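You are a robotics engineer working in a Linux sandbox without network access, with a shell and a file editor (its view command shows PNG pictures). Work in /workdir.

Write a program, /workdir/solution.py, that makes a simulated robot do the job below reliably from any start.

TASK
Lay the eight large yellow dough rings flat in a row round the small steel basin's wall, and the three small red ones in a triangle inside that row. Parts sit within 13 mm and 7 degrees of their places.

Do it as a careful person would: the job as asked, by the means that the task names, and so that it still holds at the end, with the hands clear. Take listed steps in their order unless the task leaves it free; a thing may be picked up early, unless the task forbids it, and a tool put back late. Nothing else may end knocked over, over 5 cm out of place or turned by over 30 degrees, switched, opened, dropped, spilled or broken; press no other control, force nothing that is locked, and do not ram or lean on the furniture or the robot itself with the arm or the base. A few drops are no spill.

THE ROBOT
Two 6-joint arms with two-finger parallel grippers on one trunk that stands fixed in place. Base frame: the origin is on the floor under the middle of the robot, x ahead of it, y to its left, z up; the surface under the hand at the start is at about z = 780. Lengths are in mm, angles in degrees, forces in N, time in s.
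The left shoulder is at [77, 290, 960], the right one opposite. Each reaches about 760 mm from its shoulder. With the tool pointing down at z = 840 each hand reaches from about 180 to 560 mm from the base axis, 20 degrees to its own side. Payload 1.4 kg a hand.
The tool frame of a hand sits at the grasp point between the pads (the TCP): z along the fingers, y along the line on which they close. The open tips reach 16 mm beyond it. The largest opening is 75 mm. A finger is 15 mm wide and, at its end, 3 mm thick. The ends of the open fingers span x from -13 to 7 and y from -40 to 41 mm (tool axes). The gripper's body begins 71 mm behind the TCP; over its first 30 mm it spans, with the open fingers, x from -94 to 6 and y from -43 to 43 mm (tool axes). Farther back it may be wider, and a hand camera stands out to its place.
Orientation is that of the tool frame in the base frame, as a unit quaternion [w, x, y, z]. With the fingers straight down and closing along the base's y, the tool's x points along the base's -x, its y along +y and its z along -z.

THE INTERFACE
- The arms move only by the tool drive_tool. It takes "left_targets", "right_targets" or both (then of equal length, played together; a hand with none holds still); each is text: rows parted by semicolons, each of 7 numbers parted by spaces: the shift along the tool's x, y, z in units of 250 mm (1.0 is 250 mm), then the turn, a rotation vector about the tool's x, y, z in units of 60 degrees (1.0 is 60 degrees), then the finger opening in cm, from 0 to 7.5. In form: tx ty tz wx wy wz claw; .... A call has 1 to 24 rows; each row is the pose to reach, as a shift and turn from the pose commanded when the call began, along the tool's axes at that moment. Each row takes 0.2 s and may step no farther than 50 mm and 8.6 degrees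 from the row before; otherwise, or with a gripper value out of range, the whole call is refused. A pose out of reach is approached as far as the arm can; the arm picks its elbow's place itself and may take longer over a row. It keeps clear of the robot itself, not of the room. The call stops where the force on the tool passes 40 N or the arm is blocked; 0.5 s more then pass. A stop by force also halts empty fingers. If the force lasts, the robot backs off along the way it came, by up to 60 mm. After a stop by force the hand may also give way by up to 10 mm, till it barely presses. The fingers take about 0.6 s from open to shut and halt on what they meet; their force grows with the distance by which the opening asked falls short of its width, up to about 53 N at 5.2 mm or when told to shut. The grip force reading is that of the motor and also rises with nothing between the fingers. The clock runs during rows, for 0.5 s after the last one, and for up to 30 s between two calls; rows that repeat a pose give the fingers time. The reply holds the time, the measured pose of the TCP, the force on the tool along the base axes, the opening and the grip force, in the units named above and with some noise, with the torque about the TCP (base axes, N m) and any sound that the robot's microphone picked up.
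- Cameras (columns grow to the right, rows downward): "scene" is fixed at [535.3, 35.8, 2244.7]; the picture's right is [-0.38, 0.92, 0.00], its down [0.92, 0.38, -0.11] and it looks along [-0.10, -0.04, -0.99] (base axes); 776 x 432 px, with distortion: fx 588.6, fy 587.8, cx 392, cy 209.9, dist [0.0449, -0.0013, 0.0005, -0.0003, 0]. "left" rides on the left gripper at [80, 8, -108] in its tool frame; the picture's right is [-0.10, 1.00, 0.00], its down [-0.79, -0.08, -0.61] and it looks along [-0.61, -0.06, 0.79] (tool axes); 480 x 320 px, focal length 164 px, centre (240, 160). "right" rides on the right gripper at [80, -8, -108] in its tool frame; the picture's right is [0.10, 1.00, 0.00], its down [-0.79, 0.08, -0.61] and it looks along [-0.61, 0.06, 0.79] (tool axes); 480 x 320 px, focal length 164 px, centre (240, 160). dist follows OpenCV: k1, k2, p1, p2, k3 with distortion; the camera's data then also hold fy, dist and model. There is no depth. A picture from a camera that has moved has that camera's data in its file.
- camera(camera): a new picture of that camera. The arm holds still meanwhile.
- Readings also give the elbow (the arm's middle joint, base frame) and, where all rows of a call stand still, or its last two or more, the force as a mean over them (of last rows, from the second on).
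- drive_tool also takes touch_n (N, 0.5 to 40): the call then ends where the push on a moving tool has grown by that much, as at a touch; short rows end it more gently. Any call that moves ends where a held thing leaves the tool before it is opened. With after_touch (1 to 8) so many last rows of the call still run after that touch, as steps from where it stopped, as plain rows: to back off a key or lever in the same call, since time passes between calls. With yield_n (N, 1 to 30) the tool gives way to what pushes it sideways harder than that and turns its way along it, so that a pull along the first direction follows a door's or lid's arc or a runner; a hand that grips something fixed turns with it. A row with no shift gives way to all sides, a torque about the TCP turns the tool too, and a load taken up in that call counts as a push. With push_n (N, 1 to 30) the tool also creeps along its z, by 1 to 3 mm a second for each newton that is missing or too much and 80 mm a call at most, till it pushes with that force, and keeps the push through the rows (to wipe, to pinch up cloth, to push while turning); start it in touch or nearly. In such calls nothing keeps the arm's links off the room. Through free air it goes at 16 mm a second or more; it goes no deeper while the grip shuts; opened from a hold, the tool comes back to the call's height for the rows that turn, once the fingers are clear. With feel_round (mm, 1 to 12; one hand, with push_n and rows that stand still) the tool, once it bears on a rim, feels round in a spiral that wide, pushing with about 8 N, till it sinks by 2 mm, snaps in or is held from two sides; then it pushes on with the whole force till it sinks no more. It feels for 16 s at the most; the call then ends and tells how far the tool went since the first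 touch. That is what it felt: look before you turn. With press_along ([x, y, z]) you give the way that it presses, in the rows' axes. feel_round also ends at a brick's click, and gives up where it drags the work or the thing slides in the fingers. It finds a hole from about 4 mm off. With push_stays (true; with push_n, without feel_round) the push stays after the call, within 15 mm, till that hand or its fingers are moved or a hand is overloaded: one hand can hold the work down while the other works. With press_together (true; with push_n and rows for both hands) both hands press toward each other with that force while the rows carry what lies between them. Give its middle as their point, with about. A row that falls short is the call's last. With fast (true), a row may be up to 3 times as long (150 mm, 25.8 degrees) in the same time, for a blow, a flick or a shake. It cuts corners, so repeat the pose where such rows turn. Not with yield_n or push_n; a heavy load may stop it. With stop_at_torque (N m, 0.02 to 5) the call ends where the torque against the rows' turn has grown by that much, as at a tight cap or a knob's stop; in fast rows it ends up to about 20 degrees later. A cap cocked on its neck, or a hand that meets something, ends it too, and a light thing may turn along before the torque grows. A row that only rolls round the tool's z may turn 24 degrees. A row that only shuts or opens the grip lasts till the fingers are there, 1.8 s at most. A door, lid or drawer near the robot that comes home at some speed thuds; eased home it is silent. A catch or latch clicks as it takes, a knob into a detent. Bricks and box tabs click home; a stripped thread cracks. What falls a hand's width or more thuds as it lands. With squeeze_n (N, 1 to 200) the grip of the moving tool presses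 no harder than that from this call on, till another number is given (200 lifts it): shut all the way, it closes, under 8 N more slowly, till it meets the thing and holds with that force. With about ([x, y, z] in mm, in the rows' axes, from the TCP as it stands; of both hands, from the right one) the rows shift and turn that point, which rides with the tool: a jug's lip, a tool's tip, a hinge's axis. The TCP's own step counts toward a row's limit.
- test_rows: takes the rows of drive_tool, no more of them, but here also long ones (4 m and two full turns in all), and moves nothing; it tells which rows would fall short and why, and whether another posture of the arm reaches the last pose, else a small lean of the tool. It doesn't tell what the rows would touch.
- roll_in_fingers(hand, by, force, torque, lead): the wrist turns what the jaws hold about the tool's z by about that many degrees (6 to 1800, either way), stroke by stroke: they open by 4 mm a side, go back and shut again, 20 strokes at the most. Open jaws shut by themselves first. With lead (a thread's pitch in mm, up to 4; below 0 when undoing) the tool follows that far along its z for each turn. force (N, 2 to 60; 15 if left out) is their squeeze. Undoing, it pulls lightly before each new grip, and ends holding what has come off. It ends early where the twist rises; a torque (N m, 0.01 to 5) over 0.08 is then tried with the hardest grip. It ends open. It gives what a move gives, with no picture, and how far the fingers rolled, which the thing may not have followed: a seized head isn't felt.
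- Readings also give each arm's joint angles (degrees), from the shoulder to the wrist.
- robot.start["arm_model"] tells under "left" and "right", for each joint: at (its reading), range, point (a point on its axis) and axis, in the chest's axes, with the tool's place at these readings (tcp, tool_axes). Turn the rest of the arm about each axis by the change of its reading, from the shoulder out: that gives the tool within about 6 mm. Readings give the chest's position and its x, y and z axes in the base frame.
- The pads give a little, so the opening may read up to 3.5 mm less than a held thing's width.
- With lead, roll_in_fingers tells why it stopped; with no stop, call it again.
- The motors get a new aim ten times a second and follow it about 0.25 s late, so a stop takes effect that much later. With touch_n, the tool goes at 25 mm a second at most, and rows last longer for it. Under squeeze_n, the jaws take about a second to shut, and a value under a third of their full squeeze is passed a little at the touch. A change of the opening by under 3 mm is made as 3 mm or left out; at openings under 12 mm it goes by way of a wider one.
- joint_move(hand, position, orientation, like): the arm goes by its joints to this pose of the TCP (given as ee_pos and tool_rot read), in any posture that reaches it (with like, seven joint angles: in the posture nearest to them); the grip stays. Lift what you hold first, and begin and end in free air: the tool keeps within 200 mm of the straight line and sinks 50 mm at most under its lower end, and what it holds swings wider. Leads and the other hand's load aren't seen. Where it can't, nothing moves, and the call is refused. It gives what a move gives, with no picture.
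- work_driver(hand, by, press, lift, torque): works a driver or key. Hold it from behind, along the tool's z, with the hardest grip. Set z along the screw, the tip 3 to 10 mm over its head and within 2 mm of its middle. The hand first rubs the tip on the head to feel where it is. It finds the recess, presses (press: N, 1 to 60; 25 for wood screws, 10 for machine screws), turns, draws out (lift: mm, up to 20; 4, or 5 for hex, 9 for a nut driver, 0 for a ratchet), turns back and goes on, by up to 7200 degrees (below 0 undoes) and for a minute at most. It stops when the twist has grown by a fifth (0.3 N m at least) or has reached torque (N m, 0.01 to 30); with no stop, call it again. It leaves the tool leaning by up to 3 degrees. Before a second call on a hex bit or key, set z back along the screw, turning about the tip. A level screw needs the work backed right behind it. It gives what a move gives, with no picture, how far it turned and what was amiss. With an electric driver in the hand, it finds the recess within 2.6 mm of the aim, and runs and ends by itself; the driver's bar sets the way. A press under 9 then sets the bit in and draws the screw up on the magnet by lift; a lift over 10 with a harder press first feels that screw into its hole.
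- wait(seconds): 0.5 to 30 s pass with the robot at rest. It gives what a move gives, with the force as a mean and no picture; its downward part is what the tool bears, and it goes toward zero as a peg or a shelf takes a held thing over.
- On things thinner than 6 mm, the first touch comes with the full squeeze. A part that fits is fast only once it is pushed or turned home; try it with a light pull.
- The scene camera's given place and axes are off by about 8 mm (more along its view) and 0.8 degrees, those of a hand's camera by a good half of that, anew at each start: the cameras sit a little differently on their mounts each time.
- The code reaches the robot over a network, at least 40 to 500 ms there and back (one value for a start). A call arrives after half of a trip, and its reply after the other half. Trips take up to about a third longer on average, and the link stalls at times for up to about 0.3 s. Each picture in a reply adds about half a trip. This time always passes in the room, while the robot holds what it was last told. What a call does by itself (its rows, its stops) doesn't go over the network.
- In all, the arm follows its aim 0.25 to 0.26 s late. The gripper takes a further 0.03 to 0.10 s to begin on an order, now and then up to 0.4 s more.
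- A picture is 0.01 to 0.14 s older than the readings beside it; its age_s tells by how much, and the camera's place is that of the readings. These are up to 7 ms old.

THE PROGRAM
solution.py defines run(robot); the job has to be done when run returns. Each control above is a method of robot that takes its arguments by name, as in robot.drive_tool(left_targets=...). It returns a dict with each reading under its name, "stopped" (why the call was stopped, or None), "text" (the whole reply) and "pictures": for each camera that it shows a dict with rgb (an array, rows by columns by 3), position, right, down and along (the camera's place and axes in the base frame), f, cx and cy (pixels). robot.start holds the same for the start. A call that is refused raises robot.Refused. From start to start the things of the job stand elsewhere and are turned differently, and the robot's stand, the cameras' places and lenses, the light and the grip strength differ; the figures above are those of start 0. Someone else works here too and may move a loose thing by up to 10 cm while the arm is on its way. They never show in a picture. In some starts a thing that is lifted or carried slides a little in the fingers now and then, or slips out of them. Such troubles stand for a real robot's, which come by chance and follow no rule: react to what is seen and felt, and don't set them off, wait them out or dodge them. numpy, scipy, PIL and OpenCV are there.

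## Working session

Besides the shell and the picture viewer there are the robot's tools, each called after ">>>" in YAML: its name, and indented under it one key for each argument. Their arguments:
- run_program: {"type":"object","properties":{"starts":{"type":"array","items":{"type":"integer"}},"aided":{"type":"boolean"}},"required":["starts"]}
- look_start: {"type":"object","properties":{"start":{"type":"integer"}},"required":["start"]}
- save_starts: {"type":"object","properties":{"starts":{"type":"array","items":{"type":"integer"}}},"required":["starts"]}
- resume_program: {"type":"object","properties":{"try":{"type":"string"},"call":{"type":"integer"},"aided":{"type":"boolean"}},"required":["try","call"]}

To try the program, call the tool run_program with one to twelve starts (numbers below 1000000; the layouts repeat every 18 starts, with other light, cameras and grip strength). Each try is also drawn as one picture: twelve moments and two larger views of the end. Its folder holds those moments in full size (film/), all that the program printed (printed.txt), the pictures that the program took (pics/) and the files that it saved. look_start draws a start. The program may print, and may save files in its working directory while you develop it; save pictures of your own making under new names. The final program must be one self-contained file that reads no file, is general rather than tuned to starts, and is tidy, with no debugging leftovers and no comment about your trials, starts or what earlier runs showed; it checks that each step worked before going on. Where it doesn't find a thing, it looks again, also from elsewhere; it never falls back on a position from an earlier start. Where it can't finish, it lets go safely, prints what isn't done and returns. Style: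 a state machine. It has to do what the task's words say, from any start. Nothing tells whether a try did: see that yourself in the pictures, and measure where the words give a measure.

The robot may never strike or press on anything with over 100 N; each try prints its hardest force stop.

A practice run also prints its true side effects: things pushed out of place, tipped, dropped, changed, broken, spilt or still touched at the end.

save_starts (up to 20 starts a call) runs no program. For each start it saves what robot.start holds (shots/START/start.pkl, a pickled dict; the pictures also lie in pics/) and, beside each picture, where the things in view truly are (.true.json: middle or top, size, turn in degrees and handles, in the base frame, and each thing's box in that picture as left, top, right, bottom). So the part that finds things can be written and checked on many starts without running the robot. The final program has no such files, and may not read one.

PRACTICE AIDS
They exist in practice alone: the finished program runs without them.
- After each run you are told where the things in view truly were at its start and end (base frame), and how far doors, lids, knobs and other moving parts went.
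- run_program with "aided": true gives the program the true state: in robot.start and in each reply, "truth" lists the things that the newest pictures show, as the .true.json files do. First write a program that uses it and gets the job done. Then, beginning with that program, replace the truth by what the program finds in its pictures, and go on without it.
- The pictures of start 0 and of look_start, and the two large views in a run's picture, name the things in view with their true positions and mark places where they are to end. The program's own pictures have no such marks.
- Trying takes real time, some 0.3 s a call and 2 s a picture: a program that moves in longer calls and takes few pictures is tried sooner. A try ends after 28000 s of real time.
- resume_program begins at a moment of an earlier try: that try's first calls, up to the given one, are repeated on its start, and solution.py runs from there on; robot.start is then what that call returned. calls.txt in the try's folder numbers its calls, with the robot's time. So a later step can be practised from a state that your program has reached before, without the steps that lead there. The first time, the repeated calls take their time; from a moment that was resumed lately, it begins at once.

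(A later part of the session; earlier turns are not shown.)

```bash
cd /workdir/dev; export OMP_NUM_THREADS=1; for r in 009_start5 009_start8; do echo $r; awk '/^==/{s=$2" "$4} /  rim|  held|laid|inspect/{print s, $0}' ../runs/$r/dbg.txt | grep -v "NONE sq 0.[01] " | cut -c1-190; done
```

```text
009_start5
GRASP call=60   held [ -1.  -22.   13.8] [0. 0.] -> [ -5.8 -18.6  15.4] [ 2.9 -6.3] q 0.92 tilt 7 sq 1.0 true [ -4.3 -21.8  20.1] tilt 0
CARRY call=67   held [ -5.8 -18.6  15.4] [ 2.9 -6.3] -> NONE sq 1.8 true [ -3.2 -21.9  17.1] tilt 5
CARRY call=67   rim [-1.9 -2.4  3.6]
LAY call=69   held [ -5.8 -18.6  15.4] [ 2.9 -6.3] -> NONE sq 1.0 true [ -0.6 -19.6  11.5] tilt 6
CARRY call=112   held [ -1.4 -21.7  20.6] [  5.6 -10.2] -> [ -4.5 -19.7  20.4] [  6.2 -14.3] q 0.90 tilt 6 sq 1.4 true [ -6.1 -20.4  22.3] tilt 1
LAY call=114   held [ -4.5 -19.7  20.4] [  6.2 -14.3] -> [ -5.  -20.   21.2] [  6.7 -14.6] q 0.83 tilt 6 sq 0.6 true [ -4.6 -20.2  21.3] tilt 2
LAY call=114   laid [ 0.3 -0.6  1.9]
GRASP call=138   held [ -1.4 -21.7  19.9] [  5.6 -10.2] -> [ -3.7 -19.2  17.7] [  5.4 -14.2] q 0.72 tilt 4 sq 1.0 true [ -3.4 -21.   21.3] tilt 1
CARRY call=144   held [ -3.7 -19.2  17.7] [  5.4 -14.2] -> [ -3.9 -19.5  18.4] [  4.2 -12.4] q 0.86 tilt 5 sq 1.2 true [  0.1 -23.2  23.4] tilt 8
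CARRY call=144   rim [-1.8  2.6  4.2]
LAY call=147   held [ -3.9 -19.5  18.4] [  4.2 -12.4] -> [ -4.6 -19.9  19.3] [  6.4 -13.5] q 0.85 tilt 4 sq 0.9 true [ -1.2 -21.8  18.7] tilt 8
LAY call=147   rim [ 0.1 -0.4 -0.8]
LAY call=147   laid [ 0.2 -0.3  1. ]
INSPECT call=154   inspect yellow n 1 d [-1.  -1.6  0.5] tilt 4.6 q 0.75 gap 0.6 true d [ 0.2 -3.   0. ] (tool [ 2.7 -1.3  0.7]) tilt 0.0
GRASP call=213   held [ -1.1 -21.9  16.4] [ 2.  -5.6] -> [ -6.1 -16.8  16.3] [  6.4 -19.3] q 0.70 tilt 15 sq 5.6 true [ -1.2 -19.5  15.5] tilt 2
CARRY call=221   held [ -6.1 -16.8  16.3] [  6.4 -19.3] -> [ -7.1 -17.3  18.1] [  5.4 -14.1] q 0.72 tilt 3 sq 5.5 true [ -1.  -21.1  15.7] tilt 14
CARRY call=221   rim [-0.8  1.9  0.8]
LAY call=223   held [ -7.1 -17.3  18.1] [  5.4 -14.1] -> [ -7.9 -18.2  19.5] [ 10.5 -20.4] q 0.72 tilt 6 sq 5.8 true [  0.3 -19.7  14.3] tilt 14
LAY call=223   rim [ 1.7  2.2 -0.8]
LAY call=223   laid [-0.1 -1.   1.8]
INSPECT call=229   inspect yellow n 1 d [ 0.7 -4.7 -0.4] tilt 4.1 q 0.76 gap -1.9 true d [ 1.8 -6.6  0. ] (tool [ 5.8 -3.2  1.6]) tilt 0.0
GRASP call=274   held [ -1.3 -21.7  18.2] [ 5.  -8.6] -> [ -4.4 -17.2  17.5] [ 10.5 -23.9] q 0.89 tilt 16 sq 5.5 true [ -5.6 -18.7  19.1] tilt 2
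GRASP call=346   held [ -1.3 -21.7  19.9] [ 5.  -8.6] -> [ -6.  -17.6  18.7] [ 10.8 -22.1] q 0.84 tilt 14 sq 4.8 true [  0.1 -10.8  66.4] tilt 0
CARRY call=352   held [ -6.  -17.6  18.7] [ 10.8 -22.1] -> [ -6.4 -17.6  19.7] [ 10.7 -23.8] q 0.70 tilt 5 sq 5.0 true [-68.7 -14.6  77.9] tilt 0
CARRY call=352   rim [-0.8 -0.6  1.5]
LAY call=354   held [ -6.4 -17.6  19.7] [ 10.7 -23.8] -> [ -7.5 -18.2  20.8] [ 12.3 -18. ] q 0.72 tilt 3 sq 5.3 true [-60.7 -31.2  35.9] tilt 0
LAY call=354   rim [0.4 0.7 0.2]
LAY call=354   laid [-0.8 -0.3 -0.1]
INSPECT call=362   inspect yellow n 1 d [-1.  -1.5 -0.1] tilt 4.6 q 0.87 gap -0.5 true d [53.5 18.9  0. ] (tool [-52.8 -20.8  -2.5]) tilt 0.0
GRASP call=446   held [-1.  22.  14.2] [0. 0.] -> [-6.4 19.3 15.3] [2.1 4.1] q 0.78 tilt 5 sq 2.1 true [ 3.9 20.6 64.6] tilt 0
CARRY call=452   held [-6.4 19.3 15.3] [2.1 4.1] -> [-5.9 19.3 15.5] [1.9 9.1] q 0.55 tilt 9 sq 1.2 true [-28.5  76.2  77.2] tilt 0
CARRY call=452   rim [-2.9  0.4  1.1]
LAY call=455   held [-5.9 19.3 15.5] [1.9 9.1] -> [-2.4 19.2 16.8] [-18.2   8.2] q 0.61 tilt 19 sq 1.0 true [-29.1  76.   34.6] tilt 0
LAY call=455   rim [ 0.9 -0.7  0.2]
LAY call=455   laid [-0.6 -0.6  0.3]
INSPECT call=461   inspect yellow n 1 d [ 0.7 -0.5 -2.3] tilt 2.6 q 0.80 gap 1.5 true d [ 54.7 -27.9   0. ] (tool [-21.6  57.5   0. ]) tilt 0.0
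CARRY call=633   held [-0.6 22.  17.8] [-17.7   3.1] -> [-4.3 17.5 18.3] [-16.1   8.2] q 0.71 tilt 3 sq 1.5 true [-0.7 20.8 18.7] tilt 176
LAY call=635   held [-4.3 17.5 18.3] [-16.1   8.2] -> [-3.9 17.6 17.2] [-15.    6.4] q 0.73 tilt 2 sq 2.3 true [-2.2 21.  18.6] tilt 176
LAY call=635   laid [-2.2  0.4  1.8]
GRASP call=667   held [ -1.1 -21.9  18. ] [ 2.  -5.6] -> [ -5.7 -20.2  18.1] [  5.6 -12.4] q 0.91 tilt 7 sq 0.8 true [ -3.8 -20.2  18. ] tilt 178
GRASP call=717   held [ -1.1 -21.9  16.4] [ 2.  -5.6] -> [-1.1 -9.1 16. ] [-27.4 -48.6] q 0.51 tilt 57 sq 0.0 true [ -5.8 -14.2  68.5] tilt 180
009_start8
GRASP call=106   held [ -1.4 -21.7  16.4] [  5.6 -10.2] -> [ -5.7 -20.1  18.8] [ 46.1 -30.8] q 0.60 tilt 52 sq 2.9 true [ -1.3 -18.9  17.7] tilt 25
CARRY call=117   held [ -5.7 -20.1  18.8] [ 46.1 -30.8] -> [ -7.  -20.9  24.9] [ 54.8 -27.7] q 0.55 tilt 35 sq 2.1 true [ -3.5 -20.    8.2] tilt 48
CARRY call=117   rim None
CARRY call=119   held [ -7.  -20.9  24.9] [ 54.8 -27.7] -> [ -9.1 -20.   25. ] [ 46.7 -26.6] q 0.67 tilt 28 sq 2.2 true [ -3.1 -18.1  12.7] tilt 41
LAY call=121   held [ -9.1 -20.   25. ] [ 46.7 -26.6] -> [ -9.8 -20.1  26.7] [ 47.2 -25.6] q 0.66 tilt 27 sq 1.8 true [ -4.2 -18.8  10.9] tilt 42
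LAY call=121   laid [ 0.6 -0.4  1.9]
CARRY call=170   held [-1.3 21.6 20.6] [ 4.1 11.3] -> [-3.4 19.8 19.1] [ 5.5 18.5] q 0.88 tilt 5 sq 1.3 true [-4.1 17.1 17.5] tilt 12
LAY call=172   held [-3.4 19.8 19.1] [ 5.5 18.5] -> [-3.1 19.7 18.2] [ 5.5 17.9] q 0.85 tilt 5 sq 0.9 true [-3.6 19.1 17.9] tilt 12
LAY call=172   laid [ 0.1 -0.7  1. ]
GRASP call=202   held [ -2.1 -20.4  16.7] [  7.4 -21.4] -> [ -8.5 -21.1  18.3] [ 5.6 -4.3] q 0.76 tilt 14 sq 1.1 true [ -0.1 -19.5  12.7] tilt 5
CARRY call=210   held [ -8.5 -21.1  18.3] [ 5.6 -4.3] -> [ -8.7 -21.9  18.2] [ 9.7 -8.7] q 0.70 tilt 19 sq 0.5 true [ -1.9 -16.5   8.7] tilt 31
CARRY call=210   rim None
CARRY call=212   held [ -8.7 -21.9  18.2] [ 9.7 -8.7] -> [ -8.7 -20.9  20.1] [0.3 6.1] q 0.76 tilt 15 sq 0.9 true [ -1.4 -21.5  13.9] tilt 12
LAY call=214   held [ -8.7 -20.9  20.1] [0.3 6.1] -> [ -9.6 -21.8  21.5] [2.4 2.3] q 0.83 tilt 11 sq 0.7 true [ -3.9 -21.5  11.9] tilt 12
LAY call=214   laid [ 0.6 -0.2 -0.7]
GRASP call=408   held [ -3.2 -20.8  21.2] [ 16.7 -19.1] -> [ -7.8 -16.3  20.7] [ -5.3 -20.7] q 0.80 tilt 22 sq 4.7 true [ -5.6 -16.1  17.2] tilt 28
CARRY call=417   held [ -7.8 -16.3  20.7] [ -5.3 -20.7] -> [ -9.5 -17.4  22.8] [ -2.1 -26.7] q 0.69 tilt 7 sq 4.2 true [ -1.2 -17.5  15.8] tilt 10
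CARRY call=417   rim None
CARRY call=420   held [ -9.5 -17.4  22.8] [ -2.1 -26.7] -> [ -9.9 -17.1  24.1] [ -3.1 -22.8] q 0.77 tilt 4 sq 4.3 true [  1.5 -15.3  13.6] tilt 18
LAY call=423   held [ -9.9 -17.1  24.1] [ -3.1 -22.8] -> [-10.3 -17.2  24.5] [ -2.8 -23.8] q 0.74 tilt 3 sq 4.3 true [ -0.9 -17.6  14.2] tilt 18
LAY call=423   laid [-0.7  1.2  1.9]
GRASP call=454   held [ -1.4 -21.7  19.2] [  5.6 -10.2] -> [ -4.  -19.1  17.9] [  4.5 -17.8] q 0.75 tilt 6 sq 1.3 true [ -3.1 -18.5  20.1] tilt 2
CARRY call=463   held [ -4.  -19.1  17.9] [  4.5 -17.8] -> [ -5.4 -19.9  20.3] [  6.3 -18. ] q 0.86 tilt 12 sq 1.5 true [ -1.  -16.3  15.8] tilt 20
CARRY call=463   rim None
CARRY call=465   held [ -5.4 -19.9  20.3] [  6.3 -18. ] -> [ -5.9 -20.5  22. ] [  6.1 -15.5] q 0.76 tilt 5 sq 2.6 true [ -2.2 -19.7  20.6] tilt 2
LAY call=467   held [ -5.9 -20.5  22. ] [  6.1 -15.5] -> [ -5.8 -19.9  22.3] [  5.3 -15.4] q 0.77 tilt 5 sq 1.0 true [ -2.8 -20.5  19.8] tilt 2
LAY call=467   laid [-0.6  0.2  1.9]
CARRY call=906   held [-2.  20.6 18.7] [ 8.3 21.7] -> [-7.3 18.3 17.7] [-0.4  0.7] q 0.82 tilt 11 sq 1.4 true [-1.7 16.5 20.4] tilt 7
LAY call=909   held [-7.3 18.3 17.7] [-0.4  0.7] -> [-7.9 18.5 19. ] [ 0.7 -0.9] q 0.78 tilt 12 sq 1.0 true [-3.9 17.  18.7] tilt 8
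LAY call=909   laid [-0.8 -0.8  0.2]
GRASP call=923   held [-1.  21.7 18.9] [ 0. 10.] -> [-3.4 19.5 19.7] [-6.1 10.9] q 0.87 tilt 5 sq 0.8 true [-0.5 17.  23.7] tilt 1
CARRY call=929   held [-3.4 19.5 19.7] [-6.1 10.9] -> [-3.3 19.2 19.3] [-5.2 11.5] q 0.84 tilt 15 sq 0.4 true [-1.3 18.4 16.9] tilt 18
CARRY call=929   rim [-2.4 -1.6  0.6]
LAY call=932   held [-3.3 19.2 19.3] [-5.2 11.5] -> [-3.2 19.5 19.6] [-6.2  9.8] q 0.88 tilt 17 sq 1.0 true [-3.6 20.4 17.6] tilt 18
LAY call=932   rim [0.3 0.7 0.7]
LAY call=932   laid [ 0.4  0.6 -0.2]
INSPECT call=940   inspect yellow n 1 d [ 0.3  1.2 -2.6] tilt 3.1 q 0.80 gap 0.7 true d [0.3 0.7 0. ] (tool [ 0.6 -0.5 -0.2]) tilt 0.0
```

```bash
cd /workdir/dev; wc -l p*.py; cat build.sh; cat p0_head.py p1_vision.py
```

```text
  151 p0_head.py
  278 p1_vision.py
  314 p2_arm.py
  310 p3_plan.py
  380 p4_job.py
   83 p5_dbg.py
 1516 total
#!/bin/bash
cd /workdir/dev
if [ "$1" = final ]; then cat p0_head.py p1_vision.py p2_arm.py p3_plan.py p4_job.py | grep -v '#DBG' > ../solution.py
else cat p0_head.py p1_vision.py p2_arm.py p3_plan.py p4_job.py p5_dbg.py > ../solution.py; fi
python -m py_compile ../solution.py && wc -l ../solution.py
"""Lay eight yellow dough rings round the basin's wall and three red ones inside them.

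The job is a state machine that looks afresh before every transfer:

    CALIBRATE -> SURVEY -> DECIDE -> PICK -> PLACE -> SURVEY -> ... -> INSPECT -> FINISH

The scene camera tells what lies where; the hand cameras guide each grasp and each
setting down.  A ring is pinched lightly by its wall.  Where the hand that reaches a ring
does not reach its place, it lays the ring down within reach of the other hand.

Lengths are in mm and angles in degrees, in the base frame unless said otherwise.
"""
from collections import Counter
from dataclasses import dataclass, field, replace
from enum import Enum

import cv2
import numpy as np
from scipy import ndimage
from scipy.optimize import least_squares
from scipy.spatial.transform import Rotation

# The things of the job.
TABLE_Z = 780.0
BOARD_Z = 792.0
FLOOR_Z = 784.0                               # the basin's floor
FLOOR_RADIUS = 103.0
RIM_Z, RIM_RADIUS, RIM_TUBE = 815.0, 119.0, 2.5
TUBE = 5.0                                    # radius of the strand of dough
RADIUS = {"yellow": 22.0, "red": 14.0}        # of the circle that the strand follows
COUNT = {"yellow": 8, "red": 3}
PATTERN = {"yellow": 75.0, "red": 25.5}       # from the basin's middle to the rings' middles
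WALL_WIDTH = {"yellow": 11.6, "red": 12.8}    # the widest opening at which the pads press on a ring
TOLERANCE = 8.0                               # a ring farther than this from its place is laid anew

# The hand, in its tool frame.
FINGER = np.array([                           # sections: z, least x, greatest x, thickness
    [16, -2.5, 3.5, 3], [11, -5, 4.5, 3.3], [5, -7.5, 5.5, 3.8], [-2, -10, 6.5, 4.5],
    [-11, -14, 7, 5.5], [-22, -20, 7, 7.5], [-37, -32, 7, 15], [-52, -45, 7, 24]])
FINGERTIP = np.array([3.5, 1.7, 16.0])        # the corner that the camera sees; y from the pad
PINCH_X = -1.0                                # where the pads meet a ring
BODY = ((-94, 7), (-43, 43), (-110, -71))
WRIST = ((-90, 0), (-45, 45), (-200, -150))
CAMERA = ((62, 98), (-23, 23), (-125, -92))

UP = np.array([0.0, 0.0, 1.0])
DOWNWARD = np.diag([-1.0, 1.0, -1.0])         # the tool's axes with the fingers straight down


# ---------------------------------------------------------------------------- geometry

def norm(v):
    return np.linalg.norm(v, axis=-1)


def unit(v):
    return v / np.maximum(norm(v), 1e-9)[..., None]


def turn(vector):
    """The rotation matrices of rotation vectors (radians)."""
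    return Rotation.from_rotvec(np.array(vector, float)).as_matrix()


def turn_vector(matrix):
    return Rotation.from_matrix(matrix).as_rotvec()


def about(axis, degrees):
    """Rotations by the given angles about axis 0, 1 or 2."""
    return turn(np.multiply.outer(np.radians(degrees), np.eye(3)[axis]))


def heading(degrees):
    """Level unit vectors."""
    a = np.radians(degrees)
    return np.stack([np.cos(a), np.sin(a), np.zeros_like(a)], -1)


def bearing(v):
    return np.degrees(np.arctan2(v[..., 1], v[..., 0]))


def angle_between(a, b):
    return np.degrees(np.arccos(np.clip(np.sum(a * b, -1), -1, 1)))


def apart(a, b):
    """The level distance between points."""
    return norm((a - b)[..., :2])


def at_height(point, z):
    return np.array([point[0], point[1], z])


def spokes(normal, count):
    """Unit vectors spread evenly round a normal."""
    first = unit(np.cross(normal, [0.6, 0.8, 0.0]))
    a = np.arange(count) * 2 * np.pi / count
    return np.outer(np.cos(a), first) + np.outer(np.sin(a), np.cross(normal, first))


def corners(box):
    return np.stack(np.meshgrid(*box), -1).reshape(-1, 3).astype(float)


def finger(opening, side):
    """Points on the edges of one finger (side -1 or 1): four for each section."""
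    return np.array([[(x, side * (opening / 2 + y), z) for x in (low, high) for y in (0, thick)]
                     for z, low, high, thick in FINGER])


def excess(value, scale):
    """A cost that grows as the square of a positive value."""
    return (np.maximum(value, 0) / scale) ** 2


@dataclass(eq=False)
class Ring:
    kind: str
    centre: np.ndarray
    normal: np.ndarray = field(default_factory=UP.copy)
    quality: float = 0.0                      # the share of its visible outline that was found
    sightings: list = field(default_factory=list)     # (view, centre in that view)
    examined: bool = False                    # a hand camera has measured how it lies
    faulty: bool = False                      # it rests on another ring or on the wall
    tries: int = 0

    @property
    def radius(self):
        return RADIUS[self.kind]

    @property
    def tilt(self):
        return float(angle_between(self.normal, UP))

    def carried(self, position, rotation):
        """From the frame of a tool at this pose to the base frame."""
        return Ring(self.kind, position + rotation @ self.centre, rotation @ self.normal)

    def in_tool(self, position, rotation):
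        return self.carried(-position @ rotation, rotation.T)

    def distance(self, points):
        """From points to the ring's surface."""
        d = points - self.centre
        along = d @ self.normal
        across = np.sqrt(np.maximum(np.sum(d * d, -1) - along ** 2, 0))
        return np.hypot(across - self.radius, along) - TUBE


# ---------------------------------------------------------------------------- pictures

class View:
    """A picture with its camera's pose and the colour maps that the fits work on."""

    def __init__(self, picture):
        self.position = np.array(picture["position"], float)
        axes = np.array([picture["right"], picture["down"], picture["along"]], float).T
        self.axes = Rotation.from_matrix(axes).as_matrix()
        self.focal = np.array([picture["f"], picture.get("fy", picture["f"])])
        self.middle = np.array([picture["cx"], picture["cy"]]) - 0.5
        self.lens = np.array(picture.get("dist", np.zeros(5)), float)
        self.rgb = cv2.GaussianBlur(picture["rgb"].astype(np.float32), (0, 0), 0.7)
        r, g, b = self.rgb.transpose(2, 0, 1)
        self.yellowness = (g - b) / (g + 25)
        self.redness = (r - g) / (r + g + 25)
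        cloth = (self.yellowness > 0.27) & (abs(self.redness) < 0.09) & (g > 60)
        self.cloth = float(np.median(self.yellowness[cloth])) if cloth.sum() > 2000 else 0.41
        not_red = np.clip((0.26 - self.redness) / 0.08, 0, 1)
        self.maps = {                         # each runs from 0 off the thing to 1 on it
            "yellow": np.clip((self.yellowness - self.cloth - 0.03) / 0.16, 0, 1) * not_red,
            "red": np.clip((self.redness - 0.26) / 0.2, 0, 1),
            "steel": np.clip((self.cloth - 0.06 - self.yellowness) / (self.cloth - 0.12), 0, 1),
        }

    def project(self, points):
        local = (points - self.position) @ self.axes
        u = local[..., :2] / np.maximum(local[..., 2:], 1.0)
        if self.lens.any():
            k1, k2, p1, p2, k3 = self.lens
            x, y = u[..., 0], u[..., 1]
            r2 = x * x + y * y
            k = 1 + r2 * (k1 + r2 * (k2 + r2 * k3))
            u = np.stack([x * k + 2 * p1 * x * y + p2 * (r2 + 2 * x * x),
                          y * k + 2 * p2 * x * y + p1 * (r2 + 2 * y * y)], -1)
        return u * self.focal + self.middle

    def pixels_per_mm(self, point):
        return self.focal[0] / max((point - self.position) @ self.axes[:, 2], 20.0)

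    def sample(self, image, pixels):
        """Values of an image at pixels; NaN outside the picture and where it is hidden."""
        return ndimage.map_coordinates(image, [pixels[..., 1], pixels[..., 0]], order=1, cval=np.nan)

    def hide(self, points, margin=2):
        """Leave the convex hull of these points out of all fits."""
        mask = np.zeros(self.rgb.shape[:2], np.uint8)
        pixels = np.clip(self.project(points), -5000, 5000)
        cv2.fillConvexPoly(mask, cv2.convexHull(np.int32(np.round(pixels))), 1)
        mask = cv2.dilate(mask, np.ones((2 * margin + 1,) * 2, np.uint8)) > 0
        for image in self.maps.values():
            image[mask] = np.nan


class Grid:
    """A level grid of cells on which pictures are seen from straight above."""
    CELL = 2.0

    def __init__(self, low, high):
        self.low = np.array(low[:2], float)
        x, y = (np.arange(a, b, self.CELL) for a, b in zip(low[:2], high[:2]))
        self.xy = np.stack(np.meshgrid(x, y, indexing="ij"), -1)

    def resample(self, view, image, z):
        points = np.dstack([self.xy, np.full(self.xy.shape[:2], z)])
        return view.sample(image, view.project(points))

    def band_mean(self, values, inner, outer):
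        """Round each cell: the mean of the seen values in an annulus, and the share seen."""
        n = int(outer / self.CELL) + 1
        r = self.CELL * np.hypot(*np.mgrid[-n:n + 1, -n:n + 1])
        kernel = ((r >= inner) & (r <= outer)).astype(np.float32)
        total, seen = (cv2.filter2D(a.astype(np.float32), -1, kernel / kernel.sum(),
                                    borderType=cv2.BORDER_CONSTANT)
                       for a in (np.nan_to_num(values), np.isfinite(values)))
        return total / np.maximum(seen, 0.05), seen

    def peaks(self, score, least, spacing):
        """The places of the local maxima, best first."""
        size = 2 * int(spacing / self.CELL) + 1
        top = (score >= ndimage.maximum_filter(score, size)) & (score > least)
        return self.xy[top][np.argsort(-score[top])]

    def look_up(self, values, points):
        cell = np.round((points[..., :2] - self.low) / self.CELL).astype(int)
        cell = np.clip(cell, 0, np.array(values.shape) - 1)
        return values[cell[..., 0], cell[..., 1]]


WORKSPACE = ((140.0, -740.0), (860.0, 760.0))


def outline(eye, centre, normal, radius, tube, count):
    """Points on a torus's outer, then inner outline, with their outward and lengthwise directions."""
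    out = spokes(normal, count)
    strand, along = centre + radius * out, np.cross(normal, out)
    side = unit(np.cross(strand - eye, along)) * np.sign((eye - centre) @ normal)
    return (np.vstack([strand + tube * side, strand - tube * side]),
            np.vstack([side, -side]), np.vstack([along, along]), strand)


def trace_edges(view, kind, centre, normal, reach):
    """Search up to reach pixels across a modelled outline for the edge in the picture.

    Returns the outline's points, the edge's offsets from them (pixels, outward), how a
    shift of each point changes its offset, which edges were found and which were in view.
    """
    shape = (RIM_RADIUS, RIM_TUBE, 120) if kind == "steel" else (RADIUS[kind], TUBE, 40)
    points, outward, along, strand = outline(view.position, centre, normal, *shape)
    rays = unit(points - view.position)
    if kind == "steel":
        visible = np.arange(len(points)) < len(strand)
    else:
        visible = norm(np.cross(rays[:, None], strand - view.position)).min(1) > TUBE - 0.4
    visible &= (points - view.position) @ view.axes[:, 2] > 25
    pixels = view.project(points)
    slopes = np.stack([(view.project(points + 0.1 * e) - pixels) / 0.1 for e in np.eye(3)], -1)
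    tangent = unit(np.einsum("nij,nj->ni", slopes, along))
    across = np.column_stack([tangent[:, 1], -tangent[:, 0]])
    across *= np.sign(np.einsum("ni,nij,nj->n", across, slopes, outward))[:, None]

    steps = np.arange(-reach - 1.5, reach + 1.6, 0.5)
    profile = view.sample(view.maps[kind], pixels[:, None] + steps[:, None] * across[:, None])
    visible &= np.isfinite(profile[:, abs(steps) < 1.6]).all(1)
    fall = np.nan_to_num(profile[:, :-4] - profile[:, 4:])
    steps = steps[2:-2]
    best = np.argmax((fall * (1 - 0.3 * (steps / reach) ** 2))[:, 1:-1], 1) + 1
    a, b, c = (fall[np.arange(len(fall)), best + i] for i in (-1, 0, 1))
    found = visible & (b > 0.25)
    offsets = steps[best] + np.clip(0.25 * (a - c) / np.minimum(a - 2 * b + c, -1e-3), -0.75, 0.75)
    return points, offsets, np.einsum("ni,nij->nj", across, slopes), found, visible


def fit_outline(kind, sightings, normal, spread, tilt_spread, capture=4.0):
    """Fit one normal, and a centre for each (view, centre) sighting, to the edges seen.

    spread (mm; along x, y, z) and tilt_spread tell how well the guess is known, capture
    how far off its outline may be.  Returns the centres, the normal, and for each
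    sighting the share of the visible outline that fits and the share that is visible.
    """
    views = [view for view, _ in sightings]
    guess = np.array([centre for _, centre in sightings], float)
    centres, first_normal, count = guess.copy(), normal, len(views)
    swell = np.zeros(count)                   # blur makes an outline seem wider, in pixels
    stiffness = np.r_[np.tile(np.r_[1 / np.asarray(spread, float), 2.0], count),
                      np.full(3, 1 / np.radians(tilt_spread))] ** 2
    for part in (1.0, 0.8, 0.6, 0.4, 0.3, 0.3, 0.3):
        error = np.r_[np.column_stack([guess - centres, -swell]).ravel(), np.cross(normal, first_normal)]
        matrix, pull = np.diag(stiffness), stiffness * error
        quality, seen = [], []
        for i, view in enumerate(views):
            scale = view.pixels_per_mm(centres[i])
            reach = max(1.5, np.ceil(2 * part * capture * scale) / 2)
            points, offsets, slopes, found, visible = trace_edges(view, kind, centres[i], normal, reach)
            misfit = offsets - swell[i]
            rows = np.zeros((len(points), len(pull)))
            rows[:, 4 * i:4 * i + 3], rows[:, 4 * i + 3] = slopes, 1.0
            rows[:, -3:] = np.cross(points - centres[i], slopes)
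            weights = found / (1 + (misfit / (0.35 * reach)) ** 2)
            matrix += rows.T @ (rows * weights[:, None])
            pull += rows.T @ (misfit * weights)
            fits = found * np.exp(-(misfit / (0.6 + 0.4 * scale)) ** 2)
            quality.append(fits.sum() / max(visible.sum(), 1))
            seen.append(visible.mean() * (2 if kind == "steel" else 1))
        step = np.linalg.solve(matrix, pull)
        centres += step[:-3].reshape(count, 4)[:, :3]
        swell += step[3:-3:4]
        normal = turn(step[-3:]) @ normal
    return centres, normal, quality, seen


def leanings(normal):
    """A normal and others that lean from it by up to 45 degrees."""
    leant = [np.cos(a) * normal + np.sin(a) * spokes(normal, n)
             for a, n in ((np.radians(15), 6), (np.radians(30), 10), (np.radians(45), 14))]
    return np.vstack([normal, *leant])


def likely_poses(view, kind, centre, normal, search):
    """Coarse search round a guess: the best few (centre, normal) with unlike normals."""
    steps = np.linspace(-search, search, 2 * int(search / 2.5) + 1)
    axes = spokes(normal, 4)[:2]
    shifts = np.stack(np.meshgrid(steps, steps), -1).reshape(-1, 2) @ axes
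    moved = (view.project(centre + shifts) - view.project(centre))[:, None]
    poses = []
    for leant in leanings(normal):
        flanks, _, _, strand = outline(view.position, centre, leant, RADIUS[kind], TUBE + 4, 20)
        values = view.sample(view.maps[kind], view.project(np.vstack([strand, flanks])) + moved)
        on, outside, inside = np.split(values, 3, axis=1)
        contrast = on - 0.4 * outside - 0.6 * inside
        score = np.nansum(contrast, 1) / np.maximum(np.isfinite(contrast).sum(1), 11)
        poses.append((score.max(), centre + shifts[np.argmax(score)], leant))
    poses.sort(key=lambda pose: -pose[0])
    chosen = []
    for score, place, leant in poses:
        if score > max(0.2, 0.7 * poses[0][0]) and all(angle_between(leant, n) > 25 for _, n in chosen):
            chosen.append((place, leant))
    return chosen[:3]


def locate_ring(view, guess, search, spread, tilt_spread=40.0):
    """The ring near a guess, fitted to this view and to the guess's earlier sightings, or None."""
    best, best_score = None, 0.0
    for centre, normal in likely_poses(view, guess.kind, guess.centre, guess.normal, search):
        sightings = [(view, centre)] + guess.sightings
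        centres, normal, quality, seen = fit_outline(guess.kind, sightings, normal, spread, tilt_spread)
        score = np.mean(quality) - 0.002 * angle_between(normal, guess.normal)
        if quality[0] > 0.5 and seen[0] > 0.35 and score > best_score:
            fitted = [(v, c) for (v, _), c in zip(sightings, centres)]
            best, best_score = Ring(guess.kind, centres[0], normal, quality[0], fitted), score
    return best


def find_rings(view, grid, resting, spread, tilt_spread):
    """All rings on a part of the table, the surest first; resting(kind, point) tells how one would lie."""
    rings = []
    for kind, radius in RADIUS.items():
        values = grid.resample(view, view.maps[kind], TABLE_Z + 12)
        on, seen = grid.band_mean(values, radius - 4, radius + 4)
        hole, _ = grid.band_mean(values, 0, radius - 8)
        labels, count = ndimage.label(values > 0.5)
        blobs = [grid.xy[labels == label] for label in range(1, count + 1)]
        blobs = [cells for cells in blobs if 0.3 < len(cells) * grid.CELL ** 2 / (4 * np.pi * radius * TUBE) < 1.8]
        found = []
        for seed in [*grid.peaks((on - hole) * (seen > 0.4), 0.25, 12), *(cells.mean(0) for cells in blobs)]:
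            guess = resting(kind, seed)
            if all(apart(guess.centre, ring.centre) > 10 for ring in found):
                found += filter(None, [locate_ring(view, guess, 7.5, spread, tilt_spread)])
        for cells in blobs:                   # from afar, a leaning ring may show no hole
            guess = resting(kind, cells.mean(0))
            if (view.pixels_per_mm(guess.centre) * (radius - TUBE) < 5
                    and abs(norm(cells - cells.mean(0)).max() - radius - TUBE) < 5):
                found.append(guess)
        for ring in sorted(found, key=lambda ring: -ring.quality):
            if all(other.kind != kind or apart(ring.centre, other.centre) > 10 for other in rings):
                rings.append(ring)
    return rings


def locate_basin(view, guess, capture, spread):
    """The middle of the basin's rim near a guess, or None."""
    centres, _, quality, seen = fit_outline("steel", [(view, guess)], UP, spread, 0.7, capture)
    return centres[0] if quality[0] > 0.45 and seen[0] > 0.3 else None


def find_basin(view, grid, spread):
    values = grid.resample(view, view.maps["steel"], RIM_Z)
    edge = RIM_RADIUS + RIM_TUBE
    wall, seen = grid.band_mean(values, edge - 9, edge - 2)
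    around, _ = grid.band_mean(values, edge + 2, edge + 9)
    for seed in grid.peaks((wall - around) * (seen > 0.4), 0.35, 40)[:3]:
        centre = locate_basin(view, at_height(seed, RIM_Z), 8.0, spread)
        if centre is not None:
            return centre
    return None


def find_fingertip(view, bare, point):
    """The direction to the fingertip near a point, or None; bare shows what is behind it."""
    left, top = np.round(view.project(point)).astype(int) - (20, 16)
    window = np.s_[top:top + 38, left:left + 41]
    front, back = (v.rgb[window][..., :2].mean(-1) for v in (view, bare))
    contrast = back - np.percentile(front[-8:], 15)
    cover = np.clip(((back - front) / np.maximum(contrast, 10) - 0.15) / 0.7, 0, 1)
    labels, _ = ndimage.label(cover > 0.5)
    if not labels[-1].any():
        return None
    cover *= ndimage.binary_dilation(labels == np.bincount(labels[-1])[1:].argmax() + 1, iterations=3)
    width = cover.sum(1)
    row = int(np.argmax(width >= 1.8))        # half the width of the blunt end, whatever the blur
    if not 3 <= row < 30:
        return None
    column = np.average(np.arange(41), weights=cover[row - 1:row + 2].sum(0))
    if contrast[row - 3:row + 5, max(int(column) - 4, 0):int(column) + 6].min() < 25:
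        return None
    pixel = (left + column, top + row - (width[row] - 1.8) / (width[row] - width[row - 1]))
    return unit(view.axes @ np.r_[(pixel - view.middle) / view.focal, 1])
```

```bash
cd /workdir/dev; cat p2_arm.py
```

```text
# ---------------------------------------------------------------------------- the arms

JOINTS = [0, 1, 3, 4, 5, 6]                   # of the seven readings; the third is a dummy
ELBOW, ROLL = 2, 5
TRAVEL_Z = 842.0                              # fingertips and rings pass over the basin from here up


class Stopped(Exception):
    """The robot ended a move early."""


def posture(azimuth, pitch, yaw, roll):
    """The tool's axes for the angles of the arm's plane and of the wrist."""
    return about(2, azimuth) @ about(1, pitch) @ about(0, yaw) @ about(2, roll) @ DOWNWARD


def wrist_angles(azimuth, rotation):
    """The inverse of posture: pitch, yaw and roll."""
    m = about(2, -azimuth) @ rotation @ DOWNWARD
    return np.degrees([np.arctan2(m[..., 0, 2], m[..., 2, 2]), -np.arcsin(np.clip(m[..., 1, 2], -1, 1)),
                       np.arctan2(m[..., 1, 0], m[..., 1, 1])])


def phasor(degrees):
    return np.exp(1j * np.radians(degrees))


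class Kinematics:
    """An arm that swings about the vertical, pitches thrice, yaws and rolls.

    Points in the arm's plane are complex numbers: height + 1j * distance from the base.
    """

    def __init__(self, start, side):
        model = start["arm_model"][side]
        chest, origin = np.array(start["chest axes"]), np.array(start["chest position"])
        points = np.array(model["point"])[JOINTS] @ chest + origin
        axes = np.array(model["axis"])[JOINTS] @ chest
        tool = Rotation.from_matrix((np.array(model["tool_axes"]) @ chest).T).as_matrix()
        wrist = points[5] + axes[5] * ((points[4] - points[5]) @ axes[5])
        outward = unit(np.cross(axes[1], UP))
        self.base = at_height(points[0], 0.0)
        self.wrist = (wrist - np.array(model["tcp"]) @ chest - origin) @ tool
        chain = (np.vstack([points[1:4], wrist]) - self.base) @ (UP + 1j * outward)
        upper, fore, link = np.diff(chain)
        pitch, yaw, roll = wrist_angles(bearing(outward), tool)
        self.shoulder, self.upper, self.fore = chain[0], abs(upper), abs(fore)
        self.link = link / phasor(pitch)
        # The angles of the plane, the links and the wrist are gearing @ joints + zero.
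        self.gearing = np.diag(np.sign([axes[0] @ UP, 1, 1, 1, axes[4] @ outward, axes[5] @ UP]))
        self.gearing[[2, 3, 3], [1, 1, 2]] = 1
        angles = np.r_[bearing(outward), np.angle([upper, fore], deg=True), pitch, yaw, roll]
        self.zero = angles - self.gearing @ np.array(model["at"])[JOINTS]
        self.limits = np.array(model["range"])[JOINTS].T
        self.limits[0, ELBOW] = self.zero[1] - self.zero[2] + 7       # just short of straight

    def forward(self, joints):
        azimuth, upper, fore, pitch, yaw, roll = (joints @ self.gearing.T + self.zero).T
        rotation = posture(azimuth, pitch, yaw, roll)
        wrist = self.shoulder + self.upper * phasor(upper) + self.fore * phasor(fore) + self.link * phasor(pitch)
        place = self.base + heading(azimuth) * wrist.imag[..., None] + UP * wrist.real[..., None]
        return place - rotation @ self.wrist, rotation

    def inverse(self, position, rotation):
        """The joints for tool poses; out of reach, the elbow comes out straight."""
        wrist = position + rotation @ self.wrist - self.base
        azimuth = bearing(wrist)
        pitch, yaw, roll = wrist_angles(azimuth, rotation)
        span = wrist[..., 2] + 1j * norm(wrist[..., :2]) - self.shoulder - self.link * phasor(pitch)
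        cosine = (abs(span) ** 2 - self.upper ** 2 - self.fore ** 2) / (2 * self.upper * self.fore)
        bend = np.degrees(np.arccos(np.clip(cosine, -1, 1)))
        upper = np.angle(span / (self.upper + self.fore * phasor(bend)), deg=True)
        return self.joints_for(np.stack([azimuth, upper, upper + bend, pitch, yaw, roll], -1))

    def joints_for(self, angles):
        return (angles - self.zero) @ np.linalg.inv(self.gearing).T

    def margins(self, joints):
        return np.minimum(joints - self.limits[0], self.limits[1] - joints)

    def between(self, first, last):
        """Joints that ease the tool from one pose to another, straight in height and radius."""
        (start, end), turns = self.forward(np.array([first, last]))
        angle = max(np.degrees(norm(turn_vector(turns[0].T @ turns[1]))), abs(last - first)[[0, ROLL]].max())
        count = int(np.ceil(max(norm(end - start) / 26, angle / 5))) + 1
        part = 0.5 - 0.5 * np.cos(np.pi * np.arange(1, count + 1) / count)
        plain = first + np.outer(part, last - first)
        ends = np.array([(bearing(p - self.base), apart(p, self.base), p[2]) for p in (start, end)])
        azimuth, radius, height = (ends[0] + np.outer(part, ends[1] - ends[0])).T
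        places = self.base + heading(azimuth) * radius[:, None] + np.outer(height, UP)
        exact = self.inverse(places, self.forward(plain)[1])
        return np.where((self.margins(exact) > 0).all(1)[:, None], exact, plain)


class Arm:
    """An arm with its hand and camera, corrected for joint friction and for crooked readings."""
    FRICTION = np.array([0.28, 1.4, 0.8, 1.1, 0.85, 0.75])    # by how much a moving joint trails
    SPREAD = np.array([2.5, 2.5, 2.5, 2.5, 2.5, 3.0, 25.0, 25.0, 4.0])    # of offsets and shift

    def __init__(self, robot, side):
        self.robot, self.side = robot, side
        self.kinematics = Kinematics(robot.start, side)
        self.read(robot.start)
        self.aim = self.joints.copy()         # the joints of the commanded pose
        self.opening = self.width
        self.lag = np.array([-self.FRICTION, self.FRICTION])      # going down, going up
        self.offsets, self.shift = np.zeros(6), np.zeros(3)       # from the readings to the table
        self.landmarks = []                   # (joints, point in the camera's frame, on the table)
        view = View(robot.start["pictures"][side])
        position, rotation = self.pose()
        self.mount = self.given_mount = (view.position - position) @ rotation
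        self.mount_axes = rotation.T @ view.axes
        self.parked = False
        self.held = None                      # the ring in the fingers, in the tool frame

    # Poses

    def read(self, reply):
        rotation = Rotation.from_quat(np.roll(reply[self.side + "_tool_rot"], -1)).as_matrix()
        self.joints = self.kinematics.inverse(np.array(reply[self.side + "_ee_pos"]), rotation)
        self.width = reply[self.side + "_gripper_width"]
        self.squeeze = reply[self.side + "_gripper_force"]
        if reply["stopped"]:
            self.aim = self.joints.copy()
            raise Stopped(reply["stopped"])

    def pose(self):
        position, rotation = self.kinematics.forward(self.joints + self.offsets)
        return position + self.shift, rotation

    def solve(self, position, rotation):
        return self.kinematics.inverse(position - self.shift, rotation) - self.offsets

    def strain(self, position, rotation):
        """A cost for poses near the end of the arm's reach; infinite for those beyond it."""
        margins = self.kinematics.margins(self.solve(position, rotation))
        cost = excess([10, 10, 24, 10, 10, 10] - margins, np.array([5, 5, 12, 5, 5, 8])).sum(-1)
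        return np.where((margins > [4, 4, 9, 3, 4, 4]).all(-1), cost, np.inf)

    def overhang(self, rotation):
        """How far the fingertips, or the ring that they hold, reach below the TCP."""
        lows = [(finger(self.opening, side)[0] @ rotation[2]).min() for side in (-1, 1)]
        if self.held:
            ring = self.held.carried(np.zeros(3), rotation)
            lows.append(ring.centre[2] - ring.radius * norm(ring.normal[:2]) - TUBE)
        return -min(lows)

    def laying(self, place, rotation):
        """Where the TCP is when the held ring is set down with its middle at a place."""
        return at_height(place - rotation @ self.held.centre, place[2] - TUBE + self.overhang(rotation))

    def tucked(self, azimuth):
        """Joints with the hand drawn in high above the table."""
        return self.kinematics.joints_for(np.array([azimuth, 8.0, 84.0, 0.0, 0.0, 0.0]))

    def azimuth(self, joints):
        return (self.kinematics.gearing @ joints + self.kinematics.zero)[0]

    # Moves

    def drive(self, aims, openings):
        for i in range(0, len(aims), 24):
            origin, frame = self.kinematics.forward(self.aim)
            positions, rotations = self.kinematics.forward(np.array(aims[i:i + 24]))
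            rows = np.column_stack([(positions - origin) @ frame / 250,
                                    np.degrees(turn_vector(frame.T @ rotations)) / 60,
                                    np.array(openings[i:i + 24]) / 10])
            text = "; ".join(" ".join(f"{value:.6f}" for value in row) for row in rows)
            reply = self.robot.drive_tool(**{self.side + "_targets": text})
            self.aim, self.opening = aims[i:i + 24][-1], openings[i:i + 24][-1]
            self.read(reply)

    def follow(self, goals, learn=False):
        """Move through the goals (joints), leading each joint by as much as it trails."""
        path = [self.joints]
        for goal in goals:
            path.extend(self.kinematics.between(path[-1], goal))
        aims, reached, way = [self.aim], self.joints, np.zeros(6, int)
        for joints in path[1:]:
            moving = abs(joints - reached) > 0.08
            new_way = np.where(moving, np.sign(joints - reached), way).astype(int)
            lag = np.where(new_way > 0, self.lag[1], self.lag[0])
            if (new_way != way).any() and not way.all():      # take up the slack before setting off
                aims.append(np.where(new_way != way, reached + lag, aims[-1]))
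            aims.append(np.where(moving, joints + lag, aims[-1]))
            reached, way = np.where(moving, joints, reached), new_way
        rows = []
        for first, last in zip(aims, aims[1:]):
            (start, end), turns = self.kinematics.forward(np.array([first, last]))
            angle = np.degrees(norm(turn_vector(turns[0].T @ turns[1])))
            count = int(max(norm(end - start) / 46, angle / 8)) + 1
            rows.extend(np.linspace(first, last, count + 1)[1:])
        rows += [rows[-1]] * 2
        self.drive(rows, [self.opening] * len(rows))
        if learn:
            missed = np.clip(reached - self.joints, -0.7, 0.7)
            self.lag += 0.45 * missed * np.array([way < 0, way > 0])

    def travel(self, position, rotation):
        """Go to a pose at travelling height, from another such pose or from the parking place."""
        goal = self.solve(position, rotation)
        goals = [self.tucked(self.azimuth(goal)), goal] if self.parked else [goal]
        self.parked = False
        self.follow(np.clip(goals, *self.kinematics.limits))

    def hover(self, position, rotation):
        self.travel(at_height(position, TRAVEL_Z + self.overhang(rotation)), rotation)

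    def step(self, position, rotation, touching=False):
        """Make a short move; returns what it is off by."""
        self.follow([np.clip(self.solve(position, rotation), *self.kinematics.limits)], learn=not touching)
        return self.pose()[0] - position

    def mend(self, position, rotation, tolerance):
        """Step to a pose, up to three times, while the hand is farther from it than tolerance."""
        for _ in range(3):
            if norm(self.pose()[0] - position) > tolerance:
                self.step(position, rotation)

    def rise(self, along_tool=0.0):
        """Draw back along the fingers by so much, then go straight up to travelling height."""
        position, rotation = self.pose()
        back = position - along_tool * rotation[:, 2]
        top = at_height(back, max(back[2], TRAVEL_Z + self.overhang(rotation)))
        goals = [self.solve(p, rotation) for p in ([back, top] if along_tool else [top])]
        self.follow(np.clip(goals, *self.kinematics.limits))

    def park(self):
        """Swing out of the scene camera's view; the move by joints also sets the commanded pose anew."""
        if self.parked:
            return
        self.follow([self.tucked(self.azimuth(self.joints))])
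        goal = self.tucked(75.0 * np.sign(self.kinematics.base[1]))
        position, rotation = self.kinematics.forward(goal)
        reply = self.robot.joint_move(hand=self.side, position=position.tolist(),
                                      orientation=np.roll(Rotation.from_matrix(rotation).as_quat(), 1).tolist(),
                                      like=np.insert(goal, 2, 0.0).tolist())
        self.aim = goal
        self.read(reply)
        self.parked = True

    # The fingers

    def open(self, *openings):
        self.drive([self.aim] * len(openings), openings)

    def pinch(self, widest):
        """Close by small steps, each from a wider opening, till the fingers press lightly."""
        for opening in np.arange(widest, 9.2, -0.35):
            self.open(opening + 4, opening)
            if self.squeeze > 1.6:
                return True
        return False

    # The camera

    def look(self):
        """A picture, posed in the table's frame, with the hand itself masked."""
        view = View(self.robot.camera(camera=self.side)["pictures"][self.side])
        rotation = view.axes @ self.mount_axes.T
        self.joints = self.kinematics.inverse(view.position - rotation @ self.given_mount, rotation)
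        position, rotation = self.pose()
        view.position, view.axes = position + rotation @ self.mount, rotation @ self.mount_axes
        parts = [corners((BODY[0], (-62, 62), (-110, -58)))]
        for side in (-1, 1):
            parts += [finger(self.width, side)[:6], finger(self.width, side)[5:]]
        for part in parts:
            view.hide(position + part.reshape(-1, 3) @ rotation.T)
        return view

    def mount_error(self, wide, narrow):
        """From two pictures with the fingers wide and nearly shut: how far off the camera is, or None."""
        position, rotation = self.pose()
        matrix, pull = np.eye(3) / 400, np.zeros(3)
        sights = []
        for side in (-1, 1):
            tip = position + rotation @ ((FINGERTIP + (0, 37.5, 0)) * (1, side, 1))
            ray = find_fingertip(wide, narrow, tip)
            if ray is None:
                return None
            across = np.eye(3) - np.outer(ray, ray)
            matrix, pull = matrix + across, pull + across @ (tip - wide.position)
            sights.append((across, tip - wide.position))
        error = np.linalg.solve(matrix, pull)
        misfit = max(norm(across @ (error - offset)) for across, offset in sights)
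        return error @ rotation if misfit < 1.0 and norm(error) < 15 else None

    def note(self, view, seen, place):
        """Remember that what the view shows at seen lies at place on the table."""
        self.landmarks.append((self.joints, (seen - view.position) @ view.axes, place.copy()))

    def anchor(self, view, seen, place):
        """Shift the arm's frame, till the next refit, so that seen comes to lie at place."""
        self.shift = self.shift + place - seen
        view.position = view.position + place - seen

    def refit(self):
        """Fit the joints' offsets and the shift to all landmarks."""
        if not self.landmarks:
            return
        joints, seen, places = map(np.array, zip(*self.landmarks))
        rays, distances = unit(seen), norm(seen)[:, None]

        def misfits(x):
            position, rotation = self.kinematics.forward(joints + x[:6])
            in_tool = np.einsum("ni,nij->nj", places - position - x[6:], rotation)
            error = (in_tool - self.mount) @ self.mount_axes - seen
            along = np.sum(error * rays, 1)[:, None] * rays
            return np.r_[((error - along) / 2.5 + along / (1 + 0.015 * distances)).ravel(), x / self.SPREAD]

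        fit = least_squares(misfits, np.r_[self.offsets, self.shift], loss="soft_l1", x_scale=self.SPREAD)
        self.offsets, self.shift = fit.x[:6], fit.x[6:]
```

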